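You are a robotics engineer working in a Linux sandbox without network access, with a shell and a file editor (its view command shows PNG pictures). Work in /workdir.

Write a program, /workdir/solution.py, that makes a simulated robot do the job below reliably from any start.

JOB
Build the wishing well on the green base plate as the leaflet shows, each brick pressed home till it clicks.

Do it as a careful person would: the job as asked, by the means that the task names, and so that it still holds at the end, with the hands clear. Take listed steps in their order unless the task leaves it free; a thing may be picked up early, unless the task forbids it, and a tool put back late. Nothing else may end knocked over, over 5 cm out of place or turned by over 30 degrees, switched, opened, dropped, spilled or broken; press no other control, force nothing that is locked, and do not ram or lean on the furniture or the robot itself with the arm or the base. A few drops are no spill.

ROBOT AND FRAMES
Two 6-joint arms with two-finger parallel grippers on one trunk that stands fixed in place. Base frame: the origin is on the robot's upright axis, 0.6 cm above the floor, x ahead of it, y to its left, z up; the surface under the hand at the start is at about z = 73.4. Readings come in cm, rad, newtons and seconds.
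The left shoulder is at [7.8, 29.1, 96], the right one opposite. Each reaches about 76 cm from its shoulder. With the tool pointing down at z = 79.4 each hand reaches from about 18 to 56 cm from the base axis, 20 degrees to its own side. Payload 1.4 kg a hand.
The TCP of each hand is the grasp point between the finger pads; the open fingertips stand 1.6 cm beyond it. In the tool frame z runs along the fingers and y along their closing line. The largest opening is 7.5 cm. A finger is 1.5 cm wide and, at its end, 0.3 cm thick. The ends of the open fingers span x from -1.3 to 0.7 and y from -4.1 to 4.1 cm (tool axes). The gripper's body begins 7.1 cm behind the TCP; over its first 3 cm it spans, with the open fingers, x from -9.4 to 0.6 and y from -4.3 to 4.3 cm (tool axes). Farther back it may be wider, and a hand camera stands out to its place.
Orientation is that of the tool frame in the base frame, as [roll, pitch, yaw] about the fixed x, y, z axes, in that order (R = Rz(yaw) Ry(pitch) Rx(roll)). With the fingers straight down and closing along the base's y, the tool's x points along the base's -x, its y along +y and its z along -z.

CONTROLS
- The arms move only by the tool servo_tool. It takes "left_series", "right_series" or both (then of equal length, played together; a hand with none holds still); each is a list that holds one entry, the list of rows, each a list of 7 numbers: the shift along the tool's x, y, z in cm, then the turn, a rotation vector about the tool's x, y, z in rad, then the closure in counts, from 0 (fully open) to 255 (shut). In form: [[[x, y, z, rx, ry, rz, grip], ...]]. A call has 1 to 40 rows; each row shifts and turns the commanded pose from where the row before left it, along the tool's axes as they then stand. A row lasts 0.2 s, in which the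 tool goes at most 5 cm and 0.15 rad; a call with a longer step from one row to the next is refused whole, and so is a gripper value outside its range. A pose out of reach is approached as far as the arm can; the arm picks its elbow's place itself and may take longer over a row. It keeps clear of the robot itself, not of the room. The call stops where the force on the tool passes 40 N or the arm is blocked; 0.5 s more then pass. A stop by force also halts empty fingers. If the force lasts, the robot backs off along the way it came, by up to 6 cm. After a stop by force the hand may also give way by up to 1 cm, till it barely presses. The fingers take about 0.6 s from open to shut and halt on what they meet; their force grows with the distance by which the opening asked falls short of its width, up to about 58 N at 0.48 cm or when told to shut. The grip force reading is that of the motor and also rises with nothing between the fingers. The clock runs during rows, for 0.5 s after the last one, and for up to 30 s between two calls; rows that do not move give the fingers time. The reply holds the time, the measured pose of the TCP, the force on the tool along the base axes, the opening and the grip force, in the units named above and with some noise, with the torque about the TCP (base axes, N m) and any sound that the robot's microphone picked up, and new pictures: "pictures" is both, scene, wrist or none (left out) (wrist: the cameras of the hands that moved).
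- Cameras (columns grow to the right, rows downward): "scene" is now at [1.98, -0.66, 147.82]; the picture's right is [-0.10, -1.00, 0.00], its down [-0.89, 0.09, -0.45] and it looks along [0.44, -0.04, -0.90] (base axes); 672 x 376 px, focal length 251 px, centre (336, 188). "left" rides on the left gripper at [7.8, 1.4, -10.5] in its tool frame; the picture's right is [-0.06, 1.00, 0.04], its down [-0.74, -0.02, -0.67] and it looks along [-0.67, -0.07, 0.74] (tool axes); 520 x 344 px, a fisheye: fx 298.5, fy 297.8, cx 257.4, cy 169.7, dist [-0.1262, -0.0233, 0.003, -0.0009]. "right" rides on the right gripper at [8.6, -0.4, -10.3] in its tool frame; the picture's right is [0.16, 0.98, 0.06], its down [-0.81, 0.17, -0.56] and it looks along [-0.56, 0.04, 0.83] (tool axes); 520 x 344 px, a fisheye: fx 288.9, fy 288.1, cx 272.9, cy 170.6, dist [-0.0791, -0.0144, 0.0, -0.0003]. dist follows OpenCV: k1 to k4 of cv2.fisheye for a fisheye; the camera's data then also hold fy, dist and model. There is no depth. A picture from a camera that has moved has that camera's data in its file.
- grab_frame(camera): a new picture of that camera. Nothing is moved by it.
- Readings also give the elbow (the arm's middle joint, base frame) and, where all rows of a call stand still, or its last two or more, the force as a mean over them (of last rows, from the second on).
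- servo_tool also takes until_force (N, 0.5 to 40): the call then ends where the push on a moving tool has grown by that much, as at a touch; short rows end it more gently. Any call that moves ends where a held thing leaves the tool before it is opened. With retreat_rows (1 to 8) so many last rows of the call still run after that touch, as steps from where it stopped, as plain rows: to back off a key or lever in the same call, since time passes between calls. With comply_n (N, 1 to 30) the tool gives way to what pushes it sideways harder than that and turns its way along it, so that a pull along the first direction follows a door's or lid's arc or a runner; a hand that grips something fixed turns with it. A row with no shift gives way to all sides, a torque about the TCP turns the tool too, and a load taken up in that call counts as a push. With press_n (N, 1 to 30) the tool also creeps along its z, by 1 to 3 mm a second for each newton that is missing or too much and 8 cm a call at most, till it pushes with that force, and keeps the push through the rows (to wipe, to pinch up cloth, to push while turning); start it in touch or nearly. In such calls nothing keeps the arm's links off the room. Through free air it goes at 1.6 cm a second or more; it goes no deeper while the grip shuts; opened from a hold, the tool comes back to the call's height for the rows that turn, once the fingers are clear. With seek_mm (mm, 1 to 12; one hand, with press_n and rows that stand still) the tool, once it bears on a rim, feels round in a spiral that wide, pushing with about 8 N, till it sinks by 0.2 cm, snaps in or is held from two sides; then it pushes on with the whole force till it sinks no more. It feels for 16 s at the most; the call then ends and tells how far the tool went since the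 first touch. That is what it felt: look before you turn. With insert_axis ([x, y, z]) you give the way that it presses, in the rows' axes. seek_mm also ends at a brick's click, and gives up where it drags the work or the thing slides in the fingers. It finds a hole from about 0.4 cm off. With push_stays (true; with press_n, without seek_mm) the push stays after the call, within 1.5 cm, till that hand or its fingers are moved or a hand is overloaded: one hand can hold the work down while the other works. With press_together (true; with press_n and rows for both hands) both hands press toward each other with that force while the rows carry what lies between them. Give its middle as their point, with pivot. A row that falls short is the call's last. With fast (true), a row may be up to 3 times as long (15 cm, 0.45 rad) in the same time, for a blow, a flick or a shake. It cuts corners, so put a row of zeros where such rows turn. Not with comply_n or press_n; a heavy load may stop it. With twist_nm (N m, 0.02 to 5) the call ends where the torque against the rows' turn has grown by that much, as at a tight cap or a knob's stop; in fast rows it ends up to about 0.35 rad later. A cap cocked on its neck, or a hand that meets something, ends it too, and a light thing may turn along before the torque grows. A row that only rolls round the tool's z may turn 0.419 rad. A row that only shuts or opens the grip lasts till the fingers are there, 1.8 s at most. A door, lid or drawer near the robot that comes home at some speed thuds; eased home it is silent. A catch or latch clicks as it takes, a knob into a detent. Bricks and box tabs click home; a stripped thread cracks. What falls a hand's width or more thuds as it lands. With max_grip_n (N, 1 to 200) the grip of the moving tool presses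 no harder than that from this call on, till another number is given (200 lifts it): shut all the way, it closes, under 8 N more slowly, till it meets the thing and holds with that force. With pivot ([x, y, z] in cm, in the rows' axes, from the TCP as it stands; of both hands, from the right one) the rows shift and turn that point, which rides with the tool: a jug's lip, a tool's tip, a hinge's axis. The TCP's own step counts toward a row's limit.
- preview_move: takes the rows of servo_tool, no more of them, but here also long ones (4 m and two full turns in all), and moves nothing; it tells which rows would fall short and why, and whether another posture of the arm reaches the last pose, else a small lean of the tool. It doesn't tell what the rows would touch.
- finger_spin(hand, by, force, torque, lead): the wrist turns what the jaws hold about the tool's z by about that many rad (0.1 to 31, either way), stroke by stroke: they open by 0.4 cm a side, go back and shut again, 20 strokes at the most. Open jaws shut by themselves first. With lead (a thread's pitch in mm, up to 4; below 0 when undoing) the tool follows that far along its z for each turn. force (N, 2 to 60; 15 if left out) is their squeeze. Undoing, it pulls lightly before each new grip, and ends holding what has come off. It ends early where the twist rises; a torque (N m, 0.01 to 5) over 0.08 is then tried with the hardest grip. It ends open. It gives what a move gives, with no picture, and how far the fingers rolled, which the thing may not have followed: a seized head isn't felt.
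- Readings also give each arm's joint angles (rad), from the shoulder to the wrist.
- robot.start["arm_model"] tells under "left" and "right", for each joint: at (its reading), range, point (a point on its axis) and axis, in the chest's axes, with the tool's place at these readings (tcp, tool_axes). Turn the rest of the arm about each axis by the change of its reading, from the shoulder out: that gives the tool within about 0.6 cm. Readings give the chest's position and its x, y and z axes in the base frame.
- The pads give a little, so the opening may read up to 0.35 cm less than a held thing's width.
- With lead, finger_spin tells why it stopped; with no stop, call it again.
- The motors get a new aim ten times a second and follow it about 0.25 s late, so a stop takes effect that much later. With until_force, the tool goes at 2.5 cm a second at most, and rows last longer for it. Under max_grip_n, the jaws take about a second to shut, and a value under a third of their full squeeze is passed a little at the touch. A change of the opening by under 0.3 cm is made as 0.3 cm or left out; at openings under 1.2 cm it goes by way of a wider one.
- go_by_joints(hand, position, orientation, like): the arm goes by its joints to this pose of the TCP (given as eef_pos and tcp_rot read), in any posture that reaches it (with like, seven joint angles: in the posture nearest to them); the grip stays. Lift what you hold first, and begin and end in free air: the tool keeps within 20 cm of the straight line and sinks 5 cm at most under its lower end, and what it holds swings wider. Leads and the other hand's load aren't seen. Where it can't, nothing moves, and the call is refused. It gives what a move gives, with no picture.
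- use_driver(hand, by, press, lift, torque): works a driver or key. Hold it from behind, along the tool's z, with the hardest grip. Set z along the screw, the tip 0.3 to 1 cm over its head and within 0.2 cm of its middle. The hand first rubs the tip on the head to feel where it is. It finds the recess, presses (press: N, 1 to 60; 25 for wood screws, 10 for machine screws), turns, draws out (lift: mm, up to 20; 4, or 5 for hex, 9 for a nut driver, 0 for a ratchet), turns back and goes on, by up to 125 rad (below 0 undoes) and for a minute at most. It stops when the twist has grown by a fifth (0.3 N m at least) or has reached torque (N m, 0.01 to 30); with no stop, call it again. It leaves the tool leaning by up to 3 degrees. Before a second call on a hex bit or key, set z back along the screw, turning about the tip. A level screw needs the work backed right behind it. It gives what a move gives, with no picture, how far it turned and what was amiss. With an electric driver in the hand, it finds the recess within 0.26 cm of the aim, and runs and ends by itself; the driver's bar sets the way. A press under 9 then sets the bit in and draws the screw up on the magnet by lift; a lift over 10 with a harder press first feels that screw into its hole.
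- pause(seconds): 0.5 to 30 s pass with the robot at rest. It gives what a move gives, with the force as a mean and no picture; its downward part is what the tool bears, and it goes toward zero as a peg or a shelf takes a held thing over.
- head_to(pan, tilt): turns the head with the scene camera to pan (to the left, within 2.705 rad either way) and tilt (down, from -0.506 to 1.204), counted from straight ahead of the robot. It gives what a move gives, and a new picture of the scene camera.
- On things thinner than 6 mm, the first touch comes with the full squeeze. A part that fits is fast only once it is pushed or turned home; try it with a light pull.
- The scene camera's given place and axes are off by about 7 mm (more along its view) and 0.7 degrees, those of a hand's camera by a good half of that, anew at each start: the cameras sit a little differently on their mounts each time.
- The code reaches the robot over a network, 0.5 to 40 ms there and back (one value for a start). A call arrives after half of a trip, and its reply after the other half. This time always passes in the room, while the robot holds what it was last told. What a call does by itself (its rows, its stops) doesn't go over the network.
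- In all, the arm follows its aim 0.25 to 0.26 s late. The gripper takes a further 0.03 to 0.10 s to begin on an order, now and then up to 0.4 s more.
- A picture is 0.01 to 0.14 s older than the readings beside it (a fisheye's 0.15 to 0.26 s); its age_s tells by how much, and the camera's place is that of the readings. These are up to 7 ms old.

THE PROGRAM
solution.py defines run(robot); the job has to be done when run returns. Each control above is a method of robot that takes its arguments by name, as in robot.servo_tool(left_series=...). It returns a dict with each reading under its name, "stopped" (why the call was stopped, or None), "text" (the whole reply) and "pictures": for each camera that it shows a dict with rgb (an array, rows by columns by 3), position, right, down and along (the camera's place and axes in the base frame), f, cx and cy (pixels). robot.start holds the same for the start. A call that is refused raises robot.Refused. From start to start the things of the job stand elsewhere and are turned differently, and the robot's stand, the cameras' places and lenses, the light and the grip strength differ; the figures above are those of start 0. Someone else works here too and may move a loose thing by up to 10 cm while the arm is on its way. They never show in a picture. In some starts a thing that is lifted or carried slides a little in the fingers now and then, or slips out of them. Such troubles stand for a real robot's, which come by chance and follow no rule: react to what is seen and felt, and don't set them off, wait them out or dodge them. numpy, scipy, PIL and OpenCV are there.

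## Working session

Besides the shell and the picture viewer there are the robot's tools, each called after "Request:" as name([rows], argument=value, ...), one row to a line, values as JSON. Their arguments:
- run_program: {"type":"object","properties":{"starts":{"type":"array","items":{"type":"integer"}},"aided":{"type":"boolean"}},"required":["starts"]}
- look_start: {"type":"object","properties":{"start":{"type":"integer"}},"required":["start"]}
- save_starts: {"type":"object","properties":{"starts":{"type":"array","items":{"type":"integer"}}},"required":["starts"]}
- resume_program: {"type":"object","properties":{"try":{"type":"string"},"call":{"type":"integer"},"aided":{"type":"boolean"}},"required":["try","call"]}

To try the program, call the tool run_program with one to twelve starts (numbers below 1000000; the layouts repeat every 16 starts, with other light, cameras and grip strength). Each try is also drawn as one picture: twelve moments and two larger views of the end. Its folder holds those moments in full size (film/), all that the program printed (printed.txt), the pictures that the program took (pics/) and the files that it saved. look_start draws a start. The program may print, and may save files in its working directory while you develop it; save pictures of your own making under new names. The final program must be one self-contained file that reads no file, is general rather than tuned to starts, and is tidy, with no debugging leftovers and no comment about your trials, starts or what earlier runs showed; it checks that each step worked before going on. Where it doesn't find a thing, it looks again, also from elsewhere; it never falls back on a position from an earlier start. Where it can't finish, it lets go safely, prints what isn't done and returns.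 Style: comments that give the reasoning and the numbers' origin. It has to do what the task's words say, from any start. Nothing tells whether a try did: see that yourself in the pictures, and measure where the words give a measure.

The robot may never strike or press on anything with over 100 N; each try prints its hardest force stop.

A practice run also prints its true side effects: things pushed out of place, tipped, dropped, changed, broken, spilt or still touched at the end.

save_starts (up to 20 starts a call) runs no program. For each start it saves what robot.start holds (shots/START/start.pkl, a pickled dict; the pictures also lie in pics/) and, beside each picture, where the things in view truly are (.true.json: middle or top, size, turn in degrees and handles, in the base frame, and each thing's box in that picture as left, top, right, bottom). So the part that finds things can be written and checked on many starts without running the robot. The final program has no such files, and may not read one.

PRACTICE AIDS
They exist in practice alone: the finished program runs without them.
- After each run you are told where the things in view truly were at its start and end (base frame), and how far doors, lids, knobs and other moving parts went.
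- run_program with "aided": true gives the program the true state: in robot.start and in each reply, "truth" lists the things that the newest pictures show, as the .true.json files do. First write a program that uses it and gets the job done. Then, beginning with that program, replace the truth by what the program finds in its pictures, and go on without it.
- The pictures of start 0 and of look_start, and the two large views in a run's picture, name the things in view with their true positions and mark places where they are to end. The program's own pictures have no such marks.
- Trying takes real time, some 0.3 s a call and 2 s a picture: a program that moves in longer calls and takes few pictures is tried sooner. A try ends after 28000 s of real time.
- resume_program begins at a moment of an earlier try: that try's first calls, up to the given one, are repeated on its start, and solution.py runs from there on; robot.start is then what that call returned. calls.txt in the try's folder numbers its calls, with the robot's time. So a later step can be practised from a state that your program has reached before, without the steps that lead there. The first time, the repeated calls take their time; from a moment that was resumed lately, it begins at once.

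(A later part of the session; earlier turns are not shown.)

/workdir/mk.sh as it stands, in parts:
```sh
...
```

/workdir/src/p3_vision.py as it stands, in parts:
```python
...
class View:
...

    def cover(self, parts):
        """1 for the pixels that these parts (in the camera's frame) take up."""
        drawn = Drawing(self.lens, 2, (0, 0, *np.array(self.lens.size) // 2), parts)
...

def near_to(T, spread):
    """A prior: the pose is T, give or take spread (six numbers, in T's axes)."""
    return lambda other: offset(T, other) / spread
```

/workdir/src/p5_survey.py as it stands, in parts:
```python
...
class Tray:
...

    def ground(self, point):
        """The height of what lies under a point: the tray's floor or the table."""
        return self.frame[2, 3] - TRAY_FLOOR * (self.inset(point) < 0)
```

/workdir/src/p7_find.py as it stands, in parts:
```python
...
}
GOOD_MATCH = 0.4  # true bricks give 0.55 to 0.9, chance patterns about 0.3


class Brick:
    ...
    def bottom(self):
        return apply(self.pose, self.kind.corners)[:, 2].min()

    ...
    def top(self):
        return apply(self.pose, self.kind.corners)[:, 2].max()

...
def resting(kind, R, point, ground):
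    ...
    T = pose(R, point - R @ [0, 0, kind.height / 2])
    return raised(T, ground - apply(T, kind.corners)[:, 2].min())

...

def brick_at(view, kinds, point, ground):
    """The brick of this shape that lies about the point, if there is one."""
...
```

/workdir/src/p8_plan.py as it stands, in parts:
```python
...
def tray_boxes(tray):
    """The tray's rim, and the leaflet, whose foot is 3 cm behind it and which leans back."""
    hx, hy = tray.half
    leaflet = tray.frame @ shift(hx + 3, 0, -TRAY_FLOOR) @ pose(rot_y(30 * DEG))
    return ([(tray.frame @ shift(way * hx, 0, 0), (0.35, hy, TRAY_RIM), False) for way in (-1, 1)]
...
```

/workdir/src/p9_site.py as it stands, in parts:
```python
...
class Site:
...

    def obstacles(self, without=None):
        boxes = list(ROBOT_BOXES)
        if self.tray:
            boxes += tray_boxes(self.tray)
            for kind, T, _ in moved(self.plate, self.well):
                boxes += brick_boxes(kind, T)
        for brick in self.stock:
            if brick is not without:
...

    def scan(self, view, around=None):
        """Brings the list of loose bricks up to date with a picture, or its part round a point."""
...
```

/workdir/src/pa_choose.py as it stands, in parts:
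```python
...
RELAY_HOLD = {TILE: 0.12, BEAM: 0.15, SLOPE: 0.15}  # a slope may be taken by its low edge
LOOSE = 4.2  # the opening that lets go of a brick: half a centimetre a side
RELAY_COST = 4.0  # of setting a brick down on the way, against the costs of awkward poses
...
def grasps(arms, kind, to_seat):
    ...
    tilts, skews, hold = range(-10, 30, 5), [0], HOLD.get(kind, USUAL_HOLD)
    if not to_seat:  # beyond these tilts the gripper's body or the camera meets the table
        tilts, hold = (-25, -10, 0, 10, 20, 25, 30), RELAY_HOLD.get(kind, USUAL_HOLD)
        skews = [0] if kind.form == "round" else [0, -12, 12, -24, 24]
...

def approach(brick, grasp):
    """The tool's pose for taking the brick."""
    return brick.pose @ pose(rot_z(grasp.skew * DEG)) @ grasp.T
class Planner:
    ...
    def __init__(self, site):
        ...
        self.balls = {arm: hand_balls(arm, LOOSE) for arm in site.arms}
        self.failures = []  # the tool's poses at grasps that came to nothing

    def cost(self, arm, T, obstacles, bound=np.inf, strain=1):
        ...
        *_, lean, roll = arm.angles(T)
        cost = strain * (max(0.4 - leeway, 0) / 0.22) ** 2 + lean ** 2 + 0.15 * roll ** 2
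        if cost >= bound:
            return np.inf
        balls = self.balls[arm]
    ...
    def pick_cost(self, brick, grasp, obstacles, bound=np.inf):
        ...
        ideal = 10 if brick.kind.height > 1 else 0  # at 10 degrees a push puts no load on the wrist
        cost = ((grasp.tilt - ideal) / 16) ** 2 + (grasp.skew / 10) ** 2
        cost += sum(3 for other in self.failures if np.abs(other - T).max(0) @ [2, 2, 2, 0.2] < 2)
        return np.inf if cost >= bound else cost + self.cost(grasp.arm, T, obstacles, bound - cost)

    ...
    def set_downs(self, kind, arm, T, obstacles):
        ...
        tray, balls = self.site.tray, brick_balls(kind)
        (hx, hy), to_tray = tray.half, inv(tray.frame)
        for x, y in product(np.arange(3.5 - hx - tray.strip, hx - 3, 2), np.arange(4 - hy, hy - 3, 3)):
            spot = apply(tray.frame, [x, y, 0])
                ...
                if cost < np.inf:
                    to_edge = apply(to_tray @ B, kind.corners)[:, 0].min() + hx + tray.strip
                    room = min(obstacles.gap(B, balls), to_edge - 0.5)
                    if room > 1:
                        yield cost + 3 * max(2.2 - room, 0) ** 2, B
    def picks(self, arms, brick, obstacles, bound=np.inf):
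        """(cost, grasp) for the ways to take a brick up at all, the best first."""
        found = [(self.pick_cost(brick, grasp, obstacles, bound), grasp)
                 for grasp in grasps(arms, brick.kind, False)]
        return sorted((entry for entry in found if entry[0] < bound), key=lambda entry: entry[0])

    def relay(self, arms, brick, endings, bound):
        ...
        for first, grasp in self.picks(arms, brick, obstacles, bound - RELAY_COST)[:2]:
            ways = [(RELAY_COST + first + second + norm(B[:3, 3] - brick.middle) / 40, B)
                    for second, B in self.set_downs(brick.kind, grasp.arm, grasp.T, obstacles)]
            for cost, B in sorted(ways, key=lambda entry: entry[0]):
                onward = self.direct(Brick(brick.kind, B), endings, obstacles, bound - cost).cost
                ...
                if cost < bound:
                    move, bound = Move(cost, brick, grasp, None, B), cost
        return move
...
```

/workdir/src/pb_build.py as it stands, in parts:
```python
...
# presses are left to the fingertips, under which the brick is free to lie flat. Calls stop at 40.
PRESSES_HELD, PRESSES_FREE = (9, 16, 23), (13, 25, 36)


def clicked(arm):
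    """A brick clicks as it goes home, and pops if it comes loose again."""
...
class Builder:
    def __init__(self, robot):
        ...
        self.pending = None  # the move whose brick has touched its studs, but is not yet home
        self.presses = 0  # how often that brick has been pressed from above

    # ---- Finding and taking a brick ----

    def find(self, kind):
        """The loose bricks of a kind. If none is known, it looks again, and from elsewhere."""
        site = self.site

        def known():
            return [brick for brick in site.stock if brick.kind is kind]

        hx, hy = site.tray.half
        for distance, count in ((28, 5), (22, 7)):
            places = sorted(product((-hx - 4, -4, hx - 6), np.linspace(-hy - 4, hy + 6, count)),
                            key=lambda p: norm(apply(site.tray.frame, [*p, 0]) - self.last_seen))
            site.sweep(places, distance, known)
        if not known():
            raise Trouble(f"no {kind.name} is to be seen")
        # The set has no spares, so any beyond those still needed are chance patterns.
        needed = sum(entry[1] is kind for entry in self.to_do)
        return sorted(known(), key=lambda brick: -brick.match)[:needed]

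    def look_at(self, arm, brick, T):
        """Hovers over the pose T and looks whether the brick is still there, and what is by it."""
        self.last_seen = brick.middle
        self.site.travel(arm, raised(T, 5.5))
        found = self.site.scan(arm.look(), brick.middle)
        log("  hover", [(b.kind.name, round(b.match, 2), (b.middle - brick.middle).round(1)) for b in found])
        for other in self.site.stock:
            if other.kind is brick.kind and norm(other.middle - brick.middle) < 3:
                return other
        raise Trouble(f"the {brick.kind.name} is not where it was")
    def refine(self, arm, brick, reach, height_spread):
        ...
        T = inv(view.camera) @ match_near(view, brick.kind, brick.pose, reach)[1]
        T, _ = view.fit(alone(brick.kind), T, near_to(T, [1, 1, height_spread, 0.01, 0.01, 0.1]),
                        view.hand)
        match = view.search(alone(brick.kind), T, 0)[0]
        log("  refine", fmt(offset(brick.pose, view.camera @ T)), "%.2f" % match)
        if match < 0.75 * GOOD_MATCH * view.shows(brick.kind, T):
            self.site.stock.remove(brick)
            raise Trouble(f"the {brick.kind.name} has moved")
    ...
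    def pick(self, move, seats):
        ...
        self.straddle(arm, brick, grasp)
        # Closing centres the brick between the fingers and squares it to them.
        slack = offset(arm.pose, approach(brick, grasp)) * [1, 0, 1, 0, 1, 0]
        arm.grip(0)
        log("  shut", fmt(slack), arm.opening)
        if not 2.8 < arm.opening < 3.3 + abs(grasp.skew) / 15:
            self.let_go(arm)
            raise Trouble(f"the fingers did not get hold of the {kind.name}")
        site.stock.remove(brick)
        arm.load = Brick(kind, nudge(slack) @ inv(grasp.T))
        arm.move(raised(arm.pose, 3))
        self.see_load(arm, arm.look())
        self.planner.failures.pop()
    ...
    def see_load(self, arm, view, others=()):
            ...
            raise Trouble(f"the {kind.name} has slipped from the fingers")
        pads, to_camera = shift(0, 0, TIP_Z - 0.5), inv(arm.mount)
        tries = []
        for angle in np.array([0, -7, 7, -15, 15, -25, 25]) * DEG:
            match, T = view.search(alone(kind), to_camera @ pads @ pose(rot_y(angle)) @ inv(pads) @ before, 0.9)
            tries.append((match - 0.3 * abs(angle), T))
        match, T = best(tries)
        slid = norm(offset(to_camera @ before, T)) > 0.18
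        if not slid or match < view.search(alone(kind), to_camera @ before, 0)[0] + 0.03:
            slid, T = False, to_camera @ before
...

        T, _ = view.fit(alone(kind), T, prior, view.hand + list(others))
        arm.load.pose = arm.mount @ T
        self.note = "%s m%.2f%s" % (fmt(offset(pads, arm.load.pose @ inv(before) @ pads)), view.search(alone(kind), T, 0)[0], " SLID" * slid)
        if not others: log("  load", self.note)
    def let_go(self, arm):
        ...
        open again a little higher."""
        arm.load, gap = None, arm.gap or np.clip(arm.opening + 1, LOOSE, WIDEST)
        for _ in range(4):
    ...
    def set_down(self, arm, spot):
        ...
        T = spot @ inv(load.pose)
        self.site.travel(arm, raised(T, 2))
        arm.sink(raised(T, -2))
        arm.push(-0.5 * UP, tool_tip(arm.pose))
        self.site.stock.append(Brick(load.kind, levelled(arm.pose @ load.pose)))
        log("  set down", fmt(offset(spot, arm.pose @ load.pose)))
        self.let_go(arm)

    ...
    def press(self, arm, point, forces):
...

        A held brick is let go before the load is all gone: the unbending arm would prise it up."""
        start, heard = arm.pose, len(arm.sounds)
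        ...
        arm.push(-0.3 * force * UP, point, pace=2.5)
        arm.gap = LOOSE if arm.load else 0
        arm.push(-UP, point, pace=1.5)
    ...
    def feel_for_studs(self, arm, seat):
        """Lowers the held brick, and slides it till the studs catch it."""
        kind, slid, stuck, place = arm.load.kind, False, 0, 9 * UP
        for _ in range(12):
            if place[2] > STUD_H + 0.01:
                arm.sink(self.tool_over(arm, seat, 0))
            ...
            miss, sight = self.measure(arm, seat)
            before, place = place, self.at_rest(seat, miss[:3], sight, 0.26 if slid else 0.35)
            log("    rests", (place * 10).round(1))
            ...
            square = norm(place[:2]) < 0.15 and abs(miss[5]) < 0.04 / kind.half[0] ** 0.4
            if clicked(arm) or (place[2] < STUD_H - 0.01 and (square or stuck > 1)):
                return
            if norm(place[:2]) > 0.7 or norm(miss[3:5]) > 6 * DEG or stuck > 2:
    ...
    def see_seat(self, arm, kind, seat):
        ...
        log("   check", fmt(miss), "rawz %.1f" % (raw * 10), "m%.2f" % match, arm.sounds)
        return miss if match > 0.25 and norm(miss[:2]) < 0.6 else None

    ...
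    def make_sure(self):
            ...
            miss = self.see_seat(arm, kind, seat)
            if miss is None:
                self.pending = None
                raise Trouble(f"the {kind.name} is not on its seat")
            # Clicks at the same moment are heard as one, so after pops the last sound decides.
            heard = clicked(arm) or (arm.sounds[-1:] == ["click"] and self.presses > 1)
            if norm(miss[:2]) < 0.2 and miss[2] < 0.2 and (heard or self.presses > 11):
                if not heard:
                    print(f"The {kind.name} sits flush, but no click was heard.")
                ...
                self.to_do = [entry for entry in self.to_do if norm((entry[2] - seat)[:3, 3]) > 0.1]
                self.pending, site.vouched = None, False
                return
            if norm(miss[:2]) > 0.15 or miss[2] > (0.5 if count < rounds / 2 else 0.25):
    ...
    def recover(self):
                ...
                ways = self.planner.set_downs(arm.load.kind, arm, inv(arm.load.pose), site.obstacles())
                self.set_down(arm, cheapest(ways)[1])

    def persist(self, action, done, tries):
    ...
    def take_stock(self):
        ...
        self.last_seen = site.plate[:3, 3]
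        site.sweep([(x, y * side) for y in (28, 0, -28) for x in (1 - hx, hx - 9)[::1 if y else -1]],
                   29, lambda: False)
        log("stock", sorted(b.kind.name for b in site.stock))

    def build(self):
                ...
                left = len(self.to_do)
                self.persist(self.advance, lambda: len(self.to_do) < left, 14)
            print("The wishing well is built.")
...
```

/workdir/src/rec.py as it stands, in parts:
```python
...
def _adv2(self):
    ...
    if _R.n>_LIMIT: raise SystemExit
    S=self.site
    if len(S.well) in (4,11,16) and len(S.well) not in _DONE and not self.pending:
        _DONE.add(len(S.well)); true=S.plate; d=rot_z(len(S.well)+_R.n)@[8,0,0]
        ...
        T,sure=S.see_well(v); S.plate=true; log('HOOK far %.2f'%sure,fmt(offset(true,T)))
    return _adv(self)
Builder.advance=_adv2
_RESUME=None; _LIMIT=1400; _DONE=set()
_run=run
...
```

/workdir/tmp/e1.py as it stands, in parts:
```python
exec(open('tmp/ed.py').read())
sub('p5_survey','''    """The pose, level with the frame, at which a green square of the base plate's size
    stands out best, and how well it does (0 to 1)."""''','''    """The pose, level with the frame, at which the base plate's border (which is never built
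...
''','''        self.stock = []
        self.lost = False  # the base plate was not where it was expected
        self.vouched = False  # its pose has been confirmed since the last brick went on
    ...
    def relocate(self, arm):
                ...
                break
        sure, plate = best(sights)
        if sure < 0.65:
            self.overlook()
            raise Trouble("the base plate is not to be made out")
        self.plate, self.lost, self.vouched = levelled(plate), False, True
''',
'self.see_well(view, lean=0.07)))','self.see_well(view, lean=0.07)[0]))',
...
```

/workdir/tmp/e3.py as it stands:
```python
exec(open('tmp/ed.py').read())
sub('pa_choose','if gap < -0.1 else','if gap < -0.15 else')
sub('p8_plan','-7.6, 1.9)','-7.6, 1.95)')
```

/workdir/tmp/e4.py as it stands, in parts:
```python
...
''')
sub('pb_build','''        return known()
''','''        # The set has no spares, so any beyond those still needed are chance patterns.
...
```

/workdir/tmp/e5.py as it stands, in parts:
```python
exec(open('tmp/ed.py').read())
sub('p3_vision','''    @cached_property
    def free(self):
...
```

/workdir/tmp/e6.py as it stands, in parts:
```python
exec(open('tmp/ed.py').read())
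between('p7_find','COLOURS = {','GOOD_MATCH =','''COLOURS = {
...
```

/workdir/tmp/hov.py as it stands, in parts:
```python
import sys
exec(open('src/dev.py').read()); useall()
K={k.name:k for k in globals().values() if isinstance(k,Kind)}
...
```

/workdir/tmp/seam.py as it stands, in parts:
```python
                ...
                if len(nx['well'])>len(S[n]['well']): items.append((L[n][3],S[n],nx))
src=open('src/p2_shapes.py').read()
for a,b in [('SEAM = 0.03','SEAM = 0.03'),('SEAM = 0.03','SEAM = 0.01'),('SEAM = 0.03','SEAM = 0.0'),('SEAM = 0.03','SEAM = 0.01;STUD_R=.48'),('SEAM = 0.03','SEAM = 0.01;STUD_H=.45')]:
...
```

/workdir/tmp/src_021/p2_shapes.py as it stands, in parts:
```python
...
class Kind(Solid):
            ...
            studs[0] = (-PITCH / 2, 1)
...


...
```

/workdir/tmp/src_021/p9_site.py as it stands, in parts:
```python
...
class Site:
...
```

```bash
cd /workdir && cp -r src tmp/src_024 && cat > tmp/e7.py <<'E'
exec(open('tmp/ed.py').read())
sub('p2_shapes','''            studs[0] = (-PITCH / 2, 1)
''','''            studs[0] = (-PITCH / 2, 1)
        rim = product((-hx, STUD_R - PITCH / 2, hx), (-hy, hy))
        if form == "round":
            rim = [hx * rot_z(turn * np.pi / 8)[0, :2] for turn in range(16)]
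        self.hull = np.array([(x, y, z) for x, y in rim  # the points on which it can rest
                              for z in (0, SLOPE_LIP if form == "slope" and x > 0 else self.top)])
''')
sub('p3_vision','''    def cover(self, parts):
''','''    def without(self, parts):
        """This view, with these parts (in the camera's frame) left out as the hand is."""
        return View({"rgb": self.rgb}, self.lens, self.camera, self.hand + parts)

    def cover(self, parts):
''','''def near_to(T, spread):
    """A prior: the pose is T, give or take spread (six numbers, in T's axes)."""
    return lambda other: offset(T, other) / spread
''','''def near_to(T, spread, R=np.eye(3)):
    """A prior: the pose is T, give or take spread (six numbers, in the axes in which T has R)."""
    return lambda other: (offset(T, other).reshape(2, 3) @ R.T).ravel() / spread
''')
sub('p5_survey','''    def ground(self, point):
''','''    def from_edge(self, points):
        """How far points lie behind the table's near edge."""
        return apply(inv(self.frame), points)[..., 0].min() + self.half[0] + self.strip

    def ground(self, point):
''')
sub('p7_find','''GOOD_MATCH = 0.4  # true bricks give 0.55 to 0.9, chance patterns about 0.3
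''','''# True bricks give 0.55 to 0.9, white ones less; chance patterns about 0.3 and seldom over 0.45.
GOOD_MATCH, CLEAR_MATCH = 0.4, 0.5
''','''        return apply(self.pose, self.kind.corners)[:, 2].min()''','''        return apply(self.pose, self.kind.hull)[:, 2].min()''',
'''        return apply(self.pose, self.kind.corners)[:, 2].max()''','''        return apply(self.pose, self.kind.hull)[:, 2].max()''',
'''ground - apply(T, kind.corners)[:, 2].min())''','''ground - Brick(kind, T).bottom)''')
between('p7_find','def brick_at(',None,'''def brick_at(view, kinds, point, ground, rest=np.eye(3), lean=0.01):
    """The brick of this shape that lies about the point, if there is one.

    rest is the turn that lays it on the face to be tried, and lean how far it may be off that."""
    shape = kinds[0]
    reach, step = (4.5, 9 * DEG) if shape.half[0] > 2 else (2.2, 22.5 * DEG)
    period = shape.period if abs(rest[2, 2]) > 0.9 else 2 * np.pi
    turns = [rot_z(yaw) @ rest for yaw in np.arange(step / 2, period, step)]
    for reach, needed in ((reach, 0.2), (1.7, 0.27)):  # the second time, in the right perspective
        match, placed = best(match_near(view, shape, resting(shape, R, point, ground), reach)
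                             for R in turns)
        point, T = Brick(shape, placed).middle, inv(view.camera) @ placed
        if match < needed or not kind_by_colour(view, kinds, T):
            return None
    prior = near_to(T, [1, 1, 0.5, lean, lean, 0.2], placed[:3, :3])
    T, gain = view.fit(alone(shape), T, prior, view.hand)
    match, kind = view.search(alone(shape), T, 0)[0], kind_by_colour(view, kinds, T)
    height = Brick(shape, view.camera @ T).bottom - ground  # its size tells this to about 0.5 cm
    if match < GOOD_MATCH or not kind or abs(height) > 1.4:
        return None
    return Brick(kind, view.camera @ T, match, (1 - lean) * gain * match ** 2 / (1 + height ** 2 / 4))


def strays_at(view, kind, point, ground):
    """The ways in which a brick that has fallen or been knocked may be lying about the point."""
    rests = [np.eye(3), rot_x(90 * DEG)]
    if kind is SLOPE:  # its other side, its back and its slanting face
        rests += [rot_x(-90 * DEG), rot_y(-90 * DEG), rot_y(138 * DEG)]
    else:
        rests += [rot_x(np.pi)] + [rests[1] @ rot_z(45 * DEG)] * (kind.form == "round")
    found = [brick_at(view, [kind], point, ground, rest, 0.15) for rest in rests]
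    return [brick for brick in found if brick]


def winners(rivals):
    """Of the bricks that are seen in one place, the one that explains most stays."""
    found = []
    for brick in sorted(rivals, key=lambda brick: -brick.score):
        if not any(brick.overlaps(other) for other in found):
            found.append(brick)
    return found


''')
sub('p9_site','''        self.lost = False  #''','''        self.astray = None  # the kind of a brick that may lie on any face, and on the plate too
        self.lost = False  #''',
'''        sure, plate = best(sights)
        if sure < 0.65:
            self.overlook()
            raise Trouble("the base plate is not to be made out")
        self.plate, self.lost, self.vouched = levelled(plate), False, True
''','''        sure, plate = best(sights)
        if sure > 0.65:
            self.plate, self.lost, self.vouched = levelled(plate), False, True
''')
between('p9_site','    def scan(',None,'''    def on_plate(self, point):
        return np.abs(apply(inv(self.plate), point)[:2]).max() < 7

    def bricks_about(self, view, wanted):
        """The bricks that may be lying at the wanted places of the tray and the table."""
        view = view.without(moved(inv(view.camera) @ self.plate, self.well[1:]))
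        spots, found = list(busy_spots(view, self.tray)), []
        spots += [brick.middle for brick in self.stock
                  if all(norm((brick.middle - spot)[:2]) > 1.5 for spot in spots)]
        for point in spots:
            if wanted(point) and not self.on_plate(point):
                ground = self.tray.ground(point)
                found += filter(None, (brick_at(view, kinds, point, ground) for kinds in SHAPES))
                found += strays_at(view, self.astray, point, ground) if self.astray else []
        # The table's edge is not known for sure, but beyond it lie the floor's patterns.
        return [brick for brick in found if brick.match > 0.55 or self.tray.from_edge(brick.middle) > -1]

    def strays_on_plate(self, view, wanted):
        """The same for the base plate. There a brick counts by what the well leaves unexplained."""
        spots = [(apply(self.plate, [x, y, 3]), self.plate[2, 3] + 2)  # half way up the wall
                 for x, y in product((-5.4, -1.8, 1.8, 5.4), repeat=2)]
        spots += [(brick.middle, brick.bottom) for brick in self.stock if self.on_plate(brick.middle)]
        spots = [spot for spot in spots if wanted(spot[0])]
        if not (self.astray and spots and view.shows(BASE, inv(view.camera) @ self.plate) > 0.4):
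            return
        plate, sure = self.see_well(view)
        T = inv(view.camera) @ plate
        bare = view.compare(self.well, T, view.hand, 1)[0]
        for spot in spots * int(sure > 0.65):
            for brick in strays_at(view, self.astray, *spot):
                parts = self.well + moved(inv(plate) @ brick.pose, alone(brick.kind))
                score = (view.compare(parts, T, view.hand, 1)[0] - bare) * brick.match ** 2
                log("    on plate", apply(inv(plate), brick.middle), "tilt %.0f m %.2f" % (tilt_of(brick.pose) / DEG, brick.match), round(score), round(brick.score)) if _VERB else 0
                if score > 0.25 * brick.score:
                    yield Brick(brick.kind, brick.pose, brick.match, score)

    def scan(self, view, around=None):
        """Brings the list of loose bricks up to date with a picture, or its part round a point."""
        def wanted(point):
            ray = point - view.camera[:3, 3]
            return (norm(ray) < 40 and self.tray.inset(point) > -20
                    and apply(inv(self.tray.frame), point)[0] < self.tray.half[0] + 2
                    and (-ray[2] > 0.5 * norm(ray) if around is None else norm(point - around) < 9))

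        found = winners([*self.bricks_about(view, wanted), *self.strays_on_plate(view, wanted)])
        for old in self.stock[:]:
            T = inv(view.camera) @ old.pose
            rivals = [new for new in found if new.overlaps(old)]
            plain = wanted(old.middle) and norm(T[:3, 3]) < 27 and view.shows(old.kind, T) > 0.9
            # The hand's shadow may spoil a known brick's colour, but it leaves its shape.
            gone = plain and (rivals or self.on_plate(old.middle)
                              or view.search(alone(old.kind), T, 1.5)[0] < GOOD_MATCH)
            if gone or any(new.kind is old.kind or new.score > old.score for new in rivals):
                self.stock.remove(old)
            else:
                found = [new for new in found if new not in rivals]
        self.stock += found
        return found

    def sweep(self, points, distance, turn=0.0, enough=lambda: False):
        """Looks at points with the nearer hand, turned by that much against the tray."""
        for point in points:
            if enough():
                return
            arm = self.nearest_arm(point)
            arm.gap = WIDEST
            found = self.scan(self.gaze(arm, point, distance, yaw_of(self.tray.frame) + turn, -10))
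            log(" sweep", np.round(point), len(self.stock), [(b.middle.round(), round(b.match, 2), round(tilt_of(b.pose) / DEG)) for b in found if b.kind is self.astray])


''')
sub('pa_choose','''def approach(brick, grasp):
''','''def righting_grasps(arms, brick):
    """The ways to hold a toppled brick, so that tilting the hand turns it toward upright."""
    kind = brick.kind
    count = 16 if kind.form == "round" else 2 if kind.half[0] > 2 else 4
    for turn, tilt in product(range(count), range(-175, 180, 5)):
        R = rot_z(turn * 2 * np.pi / count) @ rot_y(-tilt * DEG) @ DOWN
        T = brick.pose @ pose(R, 0.4 * kind.height * UP) @ shift(0.2, 0, 0.5 - TIP_Z)
        if T[2, 2] < -0.7 and abs(T[2, 1]) < 0.5:
            T = raised(T, max(brick.bottom + 0.15 - tip_corners(T)[:, 2].min(), 0))
            yield from (Grasp(arm, inv(brick.pose) @ T, tilt, 0) for arm in arms)


def leaning(kind, grasp):
    """How a brick leans as it is set down with this grasp; it falls the rest of the way."""
    excess = grasp.tilt - np.clip(grasp.tilt, -STEEPEST, STEEPEST)
    return resting(kind, rot(grasp.T[:3, 1] * excess * DEG), np.zeros(3), 0)


def approach(brick, grasp):
''','''LOOSE = 4.2 ''','''STEEPEST = 38  # degrees of tilt; beyond it the gripper's body or the camera meets the table
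LOOSE = 4.2 ''','''    if not to_seat:  # beyond these tilts the gripper's body or the camera meets the table
''','''    if not to_seat:
''','''        self.failures = []  # the tool's poses at grasps that came to nothing''','''        self.failures = []  # the tool's poses at which something went wrong''',
'''0.15 * roll ** 2
''','''0.15 * roll ** 2
        cost += sum(3 for other in self.failures if np.abs(other - T).max(0) @ [2, 2, 2, 0.2] < 2)
''','''(grasp.skew / 10) ** 2
        cost += sum(3 for other in self.failures if np.abs(other - T).max(0) @ [2, 2, 2, 0.2] < 2)
''','''(grasp.skew / 10) ** 2 + (T[2, 1] / 0.15) ** 2
''','''        (hx, hy), to_tray = tray.half, inv(tray.frame)
''','''        hx, hy = tray.half
''','''                    to_edge = apply(to_tray @ B, kind.corners)[:, 0].min() + hx + tray.strip
                    room = min(obstacles.gap(B, balls), to_edge - 0.5)
''','''                    room = min(obstacles.gap(B, balls), tray.from_edge(apply(B, kind.hull)) - 0.5)
''','''        found = [(self.pick_cost(brick, grasp, obstacles, bound), grasp)
                 for grasp in grasps(arms, brick.kind, False)]
''','''        toppled = tilt_of(brick.pose) > 20 * DEG
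        ways = righting_grasps(arms, brick) if toppled else grasps(arms, brick.kind, False)
        found = [(self.pick_cost(brick, grasp, obstacles, bound), grasp) for grasp in ways]
''','''            ways = [(RELAY_COST + first + second + norm(B[:3, 3] - brick.middle) / 40, B)
                    for second, B in self.set_downs(brick.kind, grasp.arm, grasp.T, obstacles)]
''','''            lean = leaning(brick.kind, grasp)
            spots = self.set_downs(brick.kind, grasp.arm, lean @ grasp.T, obstacles)
            ways = [(RELAY_COST + first + second + norm(B[:3, 3] - brick.middle) / 40, B)
                    for second, B in spots]
''','Move(cost, brick, grasp, None, B), cost','Move(cost, brick, grasp, None, B @ lean), cost')

between('pb_build','    def find(','    def look_at(','''    def find(self, kind):
        """The loose bricks of a kind. If one is lacking it looks again, each time from elsewhere."""
        site, tray = self.site, self.site.tray

        def known(match=0.0):
            return [brick for brick in site.stock if brick.kind is kind and brick.match > match]

        needed = sum(entry[1] is kind for entry in self.to_do)
        if len(known()) < needed:
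            distance, count, turn = SEARCHES[self.searches % len(SEARCHES)]
            self.searches += 1
            site.astray, goal = kind, len(known(CLEAR_MATCH)) + needed - len(known())
            hx, hy = tray.half
            points = [apply(tray.frame, [x, y, 0])
                      for x in (-hx - 4, -4, hx - 6) for y in np.linspace(-hy - 4, hy + 6, count)]
            points.sort(key=lambda point: norm(point - self.last_seen))
            first = [np.r_[self.last_seen[:2], tray.frame[2, 3]], site.plate[:3, 3]]
            site.sweep(first + points, distance, turn, lambda: len(known(CLEAR_MATCH)) >= goal)
        if not known():
            raise Trouble(f"no {kind.name} is to be seen")
        # The set has no spares, so any beyond those still needed are chance patterns.
        bricks = sorted(known(), key=lambda brick: -brick.match)[:needed]
        return [brick for brick in bricks if site.on_plate(brick.middle)] or bricks

''')
sub('pb_build','''PRESSES_HELD, PRESSES_FREE = (9, 16, 23), (13, 25, 36)
''','''PRESSES_HELD, PRESSES_FREE = (9, 16, 23), (13, 25, 36)
# Ways to search the table: the camera's distance, pictures in a row, and the hand's turn.
SEARCHES = ((28, 5, 0.0), (22, 7, 0.8), (24, 6, -0.8))
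''','''has been pressed from above
''','''has been pressed from above
        self.searches = 0  # how often the brick that is due has been searched for
        self.last_seen = self.origin = None  # its last known place, and its pose when it was taken
''','''round(b.match, 2), (b.middle - brick.middle).round(1))''','''round(b.match, 2), round(tilt_of(b.pose) / DEG), (b.middle - brick.middle).round(1))''',
'''        for other in self.site.stock:
            if other.kind is brick.kind and norm(other.middle - brick.middle) < 3:
''','''        if self.site.on_plate(brick.middle) and brick in self.site.stock:
            self.site.stock.remove(brick)  # among built-in bricks, only a fresh sight will do
        for other in self.site.stock:
            if other.kind is brick.kind and norm(other.middle - brick.middle) < 3:
''',
'''        T, _ = view.fit(alone(brick.kind), T, near_to(T, [1, 1, height_spread, 0.01, 0.01, 0.1]),
                        view.hand)
''','''        prior = near_to(T, [1, 1, height_spread, 0.01, 0.01, 0.1], brick.pose[:3, :3])
        T, _ = view.fit(alone(brick.kind), T, prior, view.hand)
''','''        if match < 0.75 * GOOD_MATCH * view.shows(brick.kind, T):
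''','''        risen = (view.camera @ T - brick.pose)[2, 3]
        if match < 0.75 * GOOD_MATCH * view.shows(brick.kind, T) or abs(risen) > 1:
''','''        # Closing centres the brick between the fingers and squares it to them.
        slack = offset(arm.pose, approach(brick, grasp)) * [1, 0, 1, 0, 1, 0]
        arm.grip(0)
''','''        arm.grip(0)
        # Closing has centred the brick between the fingers and squared it to them.
        slack = offset(arm.pose, approach(brick, grasp)) * [1, 0, 1, 0, 1, 0]
''','''        arm.load = Brick(kind, nudge(slack) @ inv(grasp.T))
''','''        arm.load = Brick(kind, nudge(slack) @ inv(grasp.T))
        self.origin = arm.pose @ arm.load.pose
''','''        pads, to_camera = shift(0, 0, TIP_Z - 0.5), inv(arm.mount)
        tries = []
''','''        pads, to_camera = shift(0, 0, TIP_Z - 0.5), inv(arm.mount)
        hiding, tries = view.hand + list(others), []
''','''            match, T = view.search(alone(kind), to_camera @ pads @ pose(rot_y(angle)) @ inv(pads) @ before, 0.9)
''','''            tipped = pads @ pose(rot_y(angle)) @ inv(pads) @ before
            match, T = view.search(alone(kind), to_camera @ tipped, 0.9, hiding)
''','to_camera @ before, 0)[0] + 0.03','to_camera @ before, 0, hiding)[0] + 0.03',
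'prior, view.hand + list(others))','prior, hiding)','view.search(alone(kind), T, 0)[0], " SLID"','view.search(alone(kind), T, 0, hiding)[0], " SLID"',
'''        arm.load, gap = None, arm.gap or''','''        if not arm.gap:  # let go under load, a brick may spring away
            arm.push(0.5 * UP, tool_tip(arm.pose))
        arm.load, gap = None, arm.gap or''',
'''        self.site.travel(arm, raised(T, 2))
        arm.sink(raised(T, -2))
        arm.push(-0.5 * UP, tool_tip(arm.pose))
        self.site.stock.append(Brick(load.kind, levelled(arm.pose @ load.pose)))
        log("  set down", fmt(offset(spot, arm.pose @ load.pose)))
''','''        self.site.travel(arm, raised(T, 2.5))
        arm.sink(raised(T, -2))
        log("  set down", fmt(offset(spot, arm.pose @ load.pose)))
        if (arm.pose - T)[2, 3] > 1.2 and spot is not self.origin:
            self.planner.failures += [T, T]
            raise Trouble("something lies where a brick was to be set down")
        if tilt_of(spot) < 10 * DEG:  # else it tips over, and has to be looked for
            self.site.stock.append(Brick(load.kind, levelled(arm.pose @ load.pose)))
''','''        A held brick is let go before the load is all gone: the unbending arm would prise it up."""''',
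'''        Then a held brick is let go before the load is gone: the unbending arm would prise it up."""''',
'LOOSE if arm.load else 0','LOOSE if arm.load and clicked(arm) else 0',
'''        """Lowers the held brick, and slides it till the studs catch it."""
''','''        """Lowers the held brick, and slides it till the studs catch it.

        A picture hardly tells a near miss from a catch, so it has to stay put through a slide."""
''','sight, 0.26 if slid else 0.35)','sight, 0.26)',
'''            if clicked(arm) or (place[2] < STUD_H - 0.01 and (square or stuck > 1)):
''','''            caught = place[2] < STUD_H - 0.01 and (stuck > 1 or square and place[2] > 0.2)
            if clicked(arm) or slid and caught:
''','if match > 0.25 and norm(miss[:2]) < 0.6 else None','if match > 0.25 and norm(miss[:2]) < 0.6 and miss[2] > -0.3 else None',
'''            if miss is None:
                self.pending = None
                raise Trouble(f"the {kind.name} is not on its seat")
''','''            if miss is None:
                site.lost = clicked(arm)  # then it cannot have gone, so the view must be wrong
                if not site.lost:
                    self.pending, self.last_seen = None, (site.plate @ seat)[:3, 3]
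                    site.stock.append(Brick(kind, raised(site.plate @ seat, STUD_H)))
                raise Trouble(f"the {kind.name} is not on its seat")
''','''                self.pending, site.vouched = None, False
''','''                self.pending, self.searches, site.astray, site.vouched = None, 0, None, False
''','''        site = self.site
        for arm in site.working[:]:
            arm.regain_aim()
''','''        site = self.site
        site.astray = self.to_do[0][1] if self.to_do else None
        for arm in site.working[:]:
            arm.regain_aim()
''','''                self.set_down(arm, cheapest(ways)[1])
''','''                self.set_down(arm, cheapest([(0 if site.lost else np.inf, self.origin), *ways])[1])
        if site.lost:
            site.overlook()
            site.relocate(site.nearest_arm(site.plate[:3, 3]))
        if site.lost:
            raise Trouble("the base plate is not to be made out")
''','''        site.sweep([(x, y * side) for y in (28, 0, -28) for x in (1 - hx, hx - 9)[::1 if y else -1]],
                   29, lambda: False)
''','''        site.sweep([apply(site.tray.frame, [x, y * side, 0])
                    for y in (28, 0, -28) for x in (1 - hx, hx - 9)[::1 if y else -1]], 29)
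''','< left, 14)','< left, 20)')
between('rec','    S=self.site\n    if len(S.well) in','    return _adv(self)','')
sub('rec','_RESUME=None; ','_VERB=1; _RESUME=None; ')
open('src/dev.py','a').write('_VERB=1\n')
E
python tmp/e7.py && sh mk.sh && cat tmp/hov.py && grep -h "refine" runs/024*/exp.txt runs/021*/exp.txt | sed 's/.*\[//; s/|.*//' | awk '{print $3}' | sort -n | awk '{a[NR]=$1} END {for(i=1;i<=8;i++) printf "%s ",a[i]; printf " ... "; for(i=NR-12;i<=NR;i++) printf "%s ",a[i]; print NR}'
```

```text
import sys
exec(open('src/dev.py').read()); useall()
K={k.name:k for k in globals().values() if isinstance(k,Kind)}
ims=[]
for spec in sys.argv[1:]:
    run,n,name=spec.split(':'); run=glob.glob('runs/'+run)[0]; n=int(n)
    L={e[0]:e for e in load(run,False)}; S=states(run); st=S[n]
    v=mkview(L[n][3],st); C=inv(v.camera); tip=(v.camera@inv(st['mount']))[:3,3]
    k,T=min([(K[k],T) for k,T in st['stock'] if name in k],key=lambda e:norm(e[1][:3,3]-tip))
    m,T2=match_near(v,k,T,2.2)
    print(spec,T[:3,3],'match %.2f'%m,T2[:3,3],'shows %.2f'%v.shows(k,C@T2),np.round(colour_of(v,k,C@T2),2),[(t['centre']) for t in L[n][3]['truth'] if kind_of(t['name']) is k])
    ims.append(v.rgb[::-1,::-1])
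mont(ims,3,0.8)
-2.6 -2.5 -2.4 -2.4 -2.2 -2.1 -2.1 -2.1  ... 1.6 1.7 1.8 1.9 2.0 2.0 2.3 2.4 3.6 3.9 5.0 5.4 16.7 470
```

```bash
cd /workdir && cat > src/hook_drop.py <<'E'

# ---- dev hook: the program itself lets bricks fall, to exercise the recovery ----
class _Done(Exception): pass
def _drop(B,arm,mode,seat,rng):
    S=B.site; kind=arm.load.kind
    if mode=='plate':
        summit=max(k.top+(T-seat)[2,3] for k,T,_ in S.well)
        T=shift(*rng.uniform(-3,3,2),0)@B.tool_over(arm,seat,summit+1.6)
    else:
        ob=S.obstacles(); opts=[]; balls=hand_balls(arm,5,arm.load)
        for c,P in B.planner.set_downs(kind,arm,inv(arm.load.pose),ob):
            if S.tray.inset(P[:3,3])<5: continue
            for a in (-72,72):
                T=P@inv(arm.load.pose)@pose(rot_y(a*DEG))
                low=(apply(T,balls[:,:3])[:,2]-balls[:,3]).min(); T=raised(T,S.plate[2,3]+1.5-low)
                if arm.leeway(T)>0.1 and ob.gap(T,balls)>1: opts.append((T[2,3]-min(ob.gap(P,np.zeros((1,4))),7)+c*0.2,T))
        T=cheapest(opts)[1] if opts else raised(arm.pose,2)
    S.travel(arm,T); arm.grip(5.5); log('HOOK drop',mode,kind.name,(arm.pose@arm.load.pose)[:3,3]-S.plate[:3,3])
    arm.move(raised(arm.pose,2)); arm.gap=0
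    raise Trouble('hook '+mode)
E
cat > src/hook_drill.py <<'E'
def _drill(self):
    S=self.site
    self.persist(S.get_bearings,lambda:True,4); self.persist(self.take_stock,lambda:True,3)
    rng=np.random.default_rng(int(abs(S.plate[1,3])*1000))
    kinds=[GREY,WHITE,PINK,PURPLE,SLOPE,LONG,YELLOW,SLOPE,TILE,BEAM]
    for i in rng.permutation(len(kinds)):
        kind=kinds[i]; st=[]
        self.to_do=[(0,kind,seat(0,0,1)) for e in LEAFLET if e[1] is kind]; self.searches=0; S.astray=None
        def over(arm,seat):
            if st:
                self.set_down(arm,cheapest(self.planner.set_downs(kind,arm,inv(arm.load.pose),S.obstacles()))[1]); raise _Done
            st.append(1); _drop(self,arm,'plate' if kind is TILE or rng.random()<0.2 else 'tray',seat,rng)
        Builder.bring_over=lambda s,arm,seat: over(arm,seat)
        try: self.persist(self.advance,lambda:False,10)
        except _Done: log('DRILL ok',kind.name)
        except Trouble as t: log('DRILL FAILED',kind.name,t)
Builder.build=_drill; _LIMIT=420
E
export OMP_NUM_THREADS=1 OPENBLAS_NUM_THREADS=1
cat > tmp/t2.py <<'E'
exec(open('src/dev.py').read()); useall()
def site_at(run,n):
    B=snap(run,0); S=B.site; st=states('runs/'+run)[n]; K={k.name:k for k in globals().values() if isinstance(k,Kind)}
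    S.plate=st['plate']; S.well=[(K[k],T,i) for i,(k,T) in enumerate(st['well'])]; S.stock=[Brick(K[k],T) for k,T in st['stock']]; S.astray=None
    return B,S,st
if __name__=='__main__':
  ims=[]
  for spec in sys.argv[1:]:
    run,ns,kind=spec.split(':'); L={e[0]:e for e in load('runs/'+run,False)}
    for n in map(int,ns.split(',')):
        B,S,st=site_at(run,n); v=mkview(L[n][3],st); S.astray=globals()[kind]; t=time.time()
        found=[b for b in S.scan(v) if b.kind is S.astray]
        print(n,'%.1fs'%(time.time()-t),[(b.middle.round(1),'m%.2f'%b.match,round(tilt_of(b.pose)/DEG),round(b.score)) for b in found],[t['centre'] for t in L[n][3].get('truth',[]) if kind_of(t['name']) is S.astray])
        ims.append(overlay(v,[(b.kind,inv(v.camera)@b.pose,i) for i,b in enumerate(found)],(60,0,460,260),Z=2))
  mont(ims,2,0.75)
E
python tmp/t2.py 024_start9:66,68,70:TILE 024_start15:463,465,469:PINK 2>&1 | tail -50
```

```text
    on plate [-1.88 -3.02  2.25] tilt 178 m 0.83 24 16
68 14.1s [(array([ 44.5, -13.1,  77.2]), 'm0.83', 177, 25)] [[45.4, -12.5, 76.3]]
    on plate [-1.29 -3.1   2.07] tilt 2 m 0.87 35 22
    on plate [-1.14 -2.87  2.73] tilt 116 m 0.73 18 9
    on plate [-1.28 -3.09  2.09] tilt 178 m 0.87 35 22
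    on plate [-1.28 -3.08  2.12] tilt 2 m 0.87 35 22
    on plate [-1.15 -2.88  2.72] tilt 116 m 0.72 18 9
    on plate [-1.28 -3.09  2.09] tilt 178 m 0.87 35 22
    on plate [-1.1  -2.8   2.88] tilt 116 m 0.71 17 9
    on plate [-1.28 -3.08  2.11] tilt 2 m 0.87 35 22
    on plate [-1.11 -2.82  2.84] tilt 116 m 0.72 18 9
    on plate [-1.29 -3.1   2.07] tilt 178 m 0.87 35 22
70 13.7s [(array([ 44.9, -12.2,  77. ]), 'm0.87', 2, 35)] [[45.4, -12.5, 76.3]]
    on plate [-0.82  0.51  3.12] tilt 13 m 0.46 1 2
    on plate [-0.92  0.57  3.16] tilt 14 m 0.47 1 1
    on plate [-0.19  1.88  4.6 ] tilt 77 m 0.59 4 4
    on plate [-0.14  1.81  4.49] tilt 80 m 0.71 7 6
    on plate [-0.75  0.49  3.14] tilt 8 m 0.49 1 2
    on plate [-0.13  1.78  4.45] tilt 80 m 0.72 7 6
    on plate [-0.81  0.55  3.17] tilt 12 m 0.48 1 2
    on plate [-0.22  1.86  4.57] tilt 76 m 0.57 4 4
    on plate [-0.13  1.85  4.52] tilt 80 m 0.70 7 6
    on plate [-0.82  0.5   3.09] tilt 13 m 0.48 1 2
    on plate [-0.31  1.8   4.4 ] tilt 103 m 0.61 4 5
    on plate [-0.13  1.83  4.5 ] tilt 80 m 0.68 6 6
    on plate [-0.14  2.14  4.8 ] tilt 77 m 0.57 4 4
    on plate [-0.18  1.91  4.62] tilt 77 m 0.58 4 4
    on plate [-0.13  1.83  4.5 ] tilt 80 m 0.70 7 6
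    on plate [-0.6   1.09  3.9 ] tilt 172 m 0.51 2 3
463 11.3s [(array([37.9,  6.1, 77.8]), 'm0.72', 80, 7)] [[35.9, 2.8, 79.4], [38.3, 5.3, 78.3]]
    on plate [-3.37 -1.35  4.13] tilt 2 m 0.45 0 2
    on plate [-3.44 -1.42  4.12] tilt 178 m 0.44 0 2
    on plate [-0.12  0.92  3.53] tilt 96 m 0.49 0 3
    on plate [-3.45 -1.5   4.06] tilt 178 m 0.46 0 2
    on plate [-3.36 -1.3   4.17] tilt 2 m 0.45 0 2
    on plate [-0.06  1.97  4.59] tilt 85 m 0.45 1 2
    on plate [-0.12  1.02  3.67] tilt 168 m 0.51 1 3
    on plate [-0.04  1.78  4.39] tilt 85 m 0.62 4 5
    on plate [-0.05  1.94  4.57] tilt 85 m 0.45 1 2
    on plate [-0.12  1.    3.64] tilt 167 m 0.51 1 3
    on plate [-0.05  1.79  4.41] tilt 85 m 0.62 4 5
    on plate [-0.12  1.03  3.68] tilt 167 m 0.52 1 3
    on plate [-0.14  1.68  4.26] tilt 97 m 0.50 2 3
    on plate [-0.05  1.76  4.37] tilt 85 m 0.61 4 5
465 11.5s [(array([37.6,  6. , 78. ]), 'm0.62', 85, 4)] [[35.9, 2.8, 79.4], [38.3, 5.3, 78.3]]
    on plate [-2.94 -0.16  4.49] tilt 65 m 0.49 0 3
    on plate [-0.16  1.9   4.73] tilt 83 m 0.56 9 7
    on plate [-0.17  1.9   4.78] tilt 84 m 0.63 17 10
    on plate [-0.16  1.9   4.72] tilt 83 m 0.55 9 7
469 12.5s [(array([37.7,  6. , 78.5]), 'm0.63', 84, 17)] [[35.9, 2.8, 79.4], [38.3, 5.3, 78.3]]
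```

View /workdir/tmp/m.png

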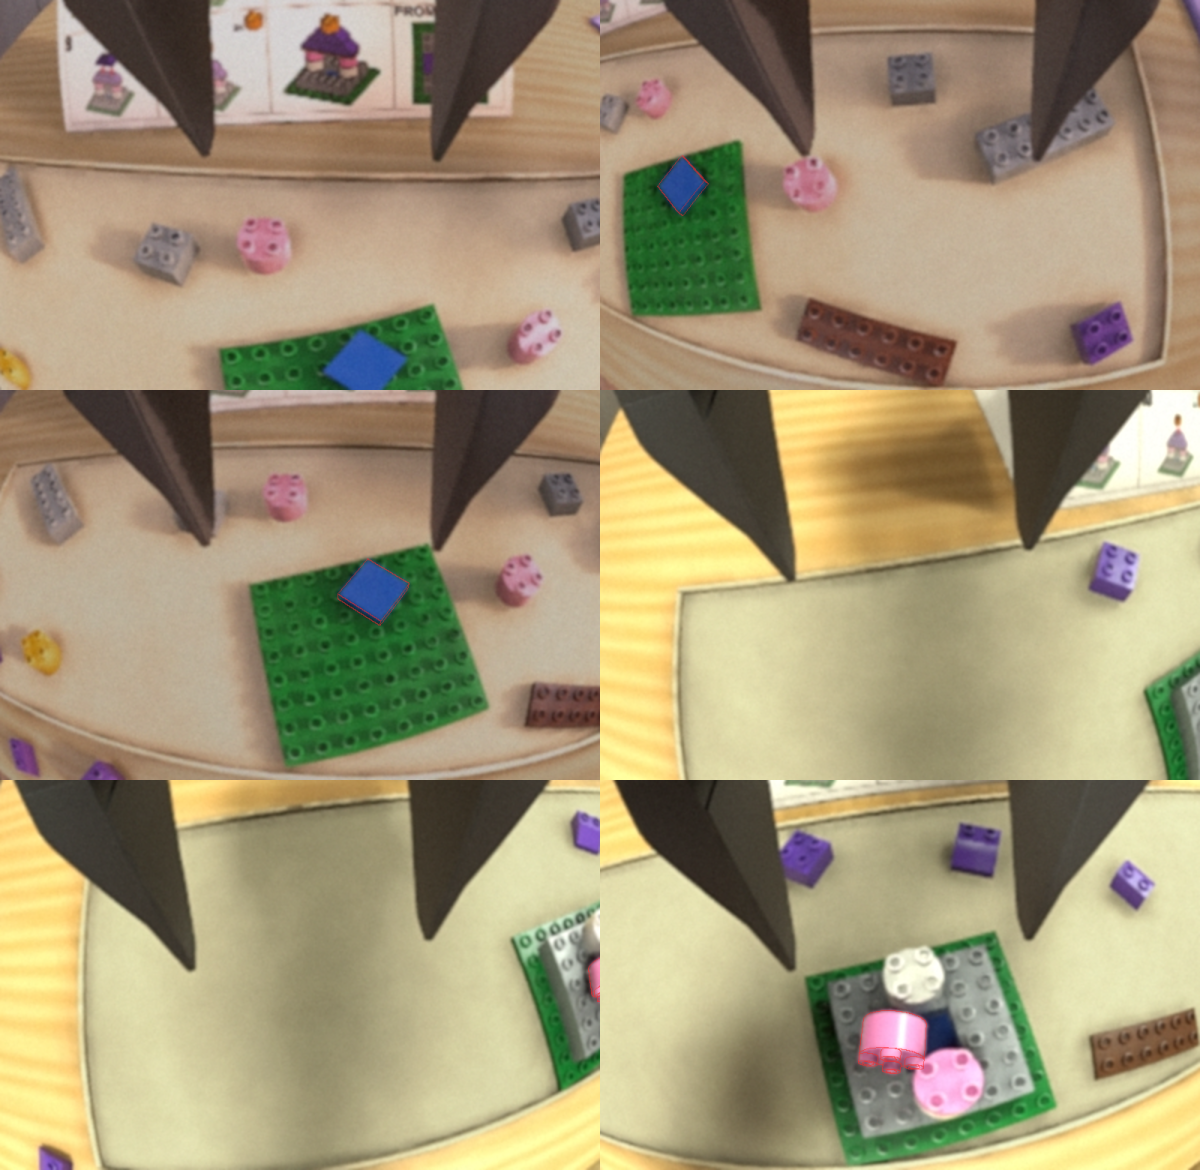

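```bash
cd /workdir && export OMP_NUM_THREADS=1 OPENBLAS_NUM_THREADS=1; cat > tmp/e8.py <<'E'
exec(open('tmp/ed.py').read())
between('p9_site','        spots = [(apply(self.plate, [x, y, 3])','                parts = self.well + moved(inv(plate)','''        obstacles = Obstacles(self.well_boxes())
        spots = [apply(T, [x, y, kind.top + 1]) for kind, T, _ in self.well
                 for x, y in product(*(np.arange(PITCH - h, h, 2 * PITCH) for h in kind.half))]
        spots = [spot for spot in spots if wanted(apply(self.plate, spot))
                 and obstacles.gap(self.plate, np.array([[*spot, 0]])) > -0.3]
        if not (self.astray and spots and view.shows(BASE, inv(view.camera) @ self.plate) > 0.4):
            return
        plate, sure = self.see_well(view)
        T = inv(view.camera) @ plate
        bare = view.compare(self.well, T, view.hand, 1)[0]
        for point in apply(plate, spots) if sure > 0.65 else ():
            for brick in strays_at(view, self.astray, point, point[2] - 1):
''')
sub('p9_site','''    def obstacles(self, without=None):
        boxes = list(ROBOT_BOXES)
        if self.tray:
            boxes += tray_boxes(self.tray)
            for kind, T, _ in moved(self.plate, self.well):
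                boxes += brick_boxes(kind, T)
''','''    def well_boxes(self):
        return [box for kind, T, _ in moved(self.plate, self.well) for box in brick_boxes(kind, T)]

    def obstacles(self, without=None):
        boxes = ROBOT_BOXES + (tray_boxes(self.tray) + self.well_boxes() if self.tray else [])
''')
sub('p7_find','''    return [brick for brick in found if brick]
''','''    return [brick for brick in found + [brick_at(view, [kind], point, ground)] if brick]
''')
E
python tmp/e8.py; cat > tmp/t3.py <<'E'
__name__='x'; exec(open('tmp/t2.py').read()); _VERB=0
for spec in sys.argv[1:]:
    run,n,kind=spec.split(':'); n=int(n); L={e[0]:e for e in load('runs/'+run,False)}
    B,S,st=site_at(run,n); v=mkview(L[n][3],st); K=S.astray=globals()[kind]; t=time.time()
    found=[b for b in S.scan(v) if b.kind is S.astray]
    print(n,'%.1fs'%(time.time()-t),[(b.middle.round(1),'m%.2f'%b.match,round(tilt_of(b.pose)/DEG),round(b.score)) for b in found],[t['centre'] for t in L[n][3].get('truth',[]) if kind_of(t['name']) is S.astray])
    seats=[e[2] for e in LEAFLET if e[1] is K and not any(norm((e[2]-T)[:3,3])<.1 for _,T,_ in S.well)]
    P=Planner(S); t=time.time()
    for k in range(3):
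        m=P.choose(found,seats)
        if m.brick is None: print(' none'); break
        print('  %.1fs'%(time.time()-t),m.cost,m.grasp.arm.name,m.grasp.tilt,'tool tilt',180-tilt_of(approach(m.brick,m.grasp))/DEG,m.spot is not None and (m.spot[:3,3],tilt_of(m.spot)/DEG))
        if m.spot is None: break
        m.brick.pose=resting(K,levelled(m.spot)[:3,:3],m.spot[:3,3],S.plate[2,3])
E
python tmp/t3.py 024_start9:70:TILE 024_start15:469:PINK
```

```text
70 15.1s [(array([ 45. , -12.3,  76.8]), 'm0.87', 1, 35)] [[45.4, -12.5, 76.3]]
  0.0s 5.702430339441049 right 0 tool tilt 1.356673478866071 False
469 17.0s [(array([37.7,  6. , 78.5]), 'm0.62', 84, 16)] [[35.9, 2.8, 79.4], [38.3, 5.3, 78.3]]
  0.8s 35.40837340989511 left -60 tool tilt 31.427564298707352 (array([36.3 , 15.81, 74.23]), np.float64(22.000000000000032))
  1.0s 0.04594266404556814 left 10 tool tilt 10.000000000000028 False
```

```bash
cd /workdir && export OMP_NUM_THREADS=1 OPENBLAS_NUM_THREADS=1; python tmp/plan2.py 024_start7 024_start4 && sed -i 's/^_VERB=1; _RES/_VERB=0; _RES/' src/rec.py && sh mk.sh && cat src/hook_drop.py src/hook_drill.py >> solution.py
```

```text
024_start7: facing [47. 52.] bl:R0(5) gr:R10(4) gr:L10>R25(2) gr:R10(2) gr:L10>R10(2) wh:R10(0) wh:R15(2) pi:R10(0) pi:L25>R10(0) br:R10(7) pu:L10>R10(0) pu:R10(0) pu:L10>R10(0) pu:R15(1) pu:RAKEl30[-7.  4.]>L20>R10(0) ye:R10(0) 8s
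024_start4: facing [58. 82.] bl:R30>R10(6) gr:L10>R10(1) gr:R30s-12>R15(1) gr:R10(2) gr:R25(6) wh:L10>R10(0) wh: pi:R20(0) pi:L10>R10(0) br:R10(4) pu:R30>R15(0) pu:R20(0) pu:R20(1) pu:RAKEl25[-7.  4.]>L20>R15(0) pu: ye:R15(0) 7s
```

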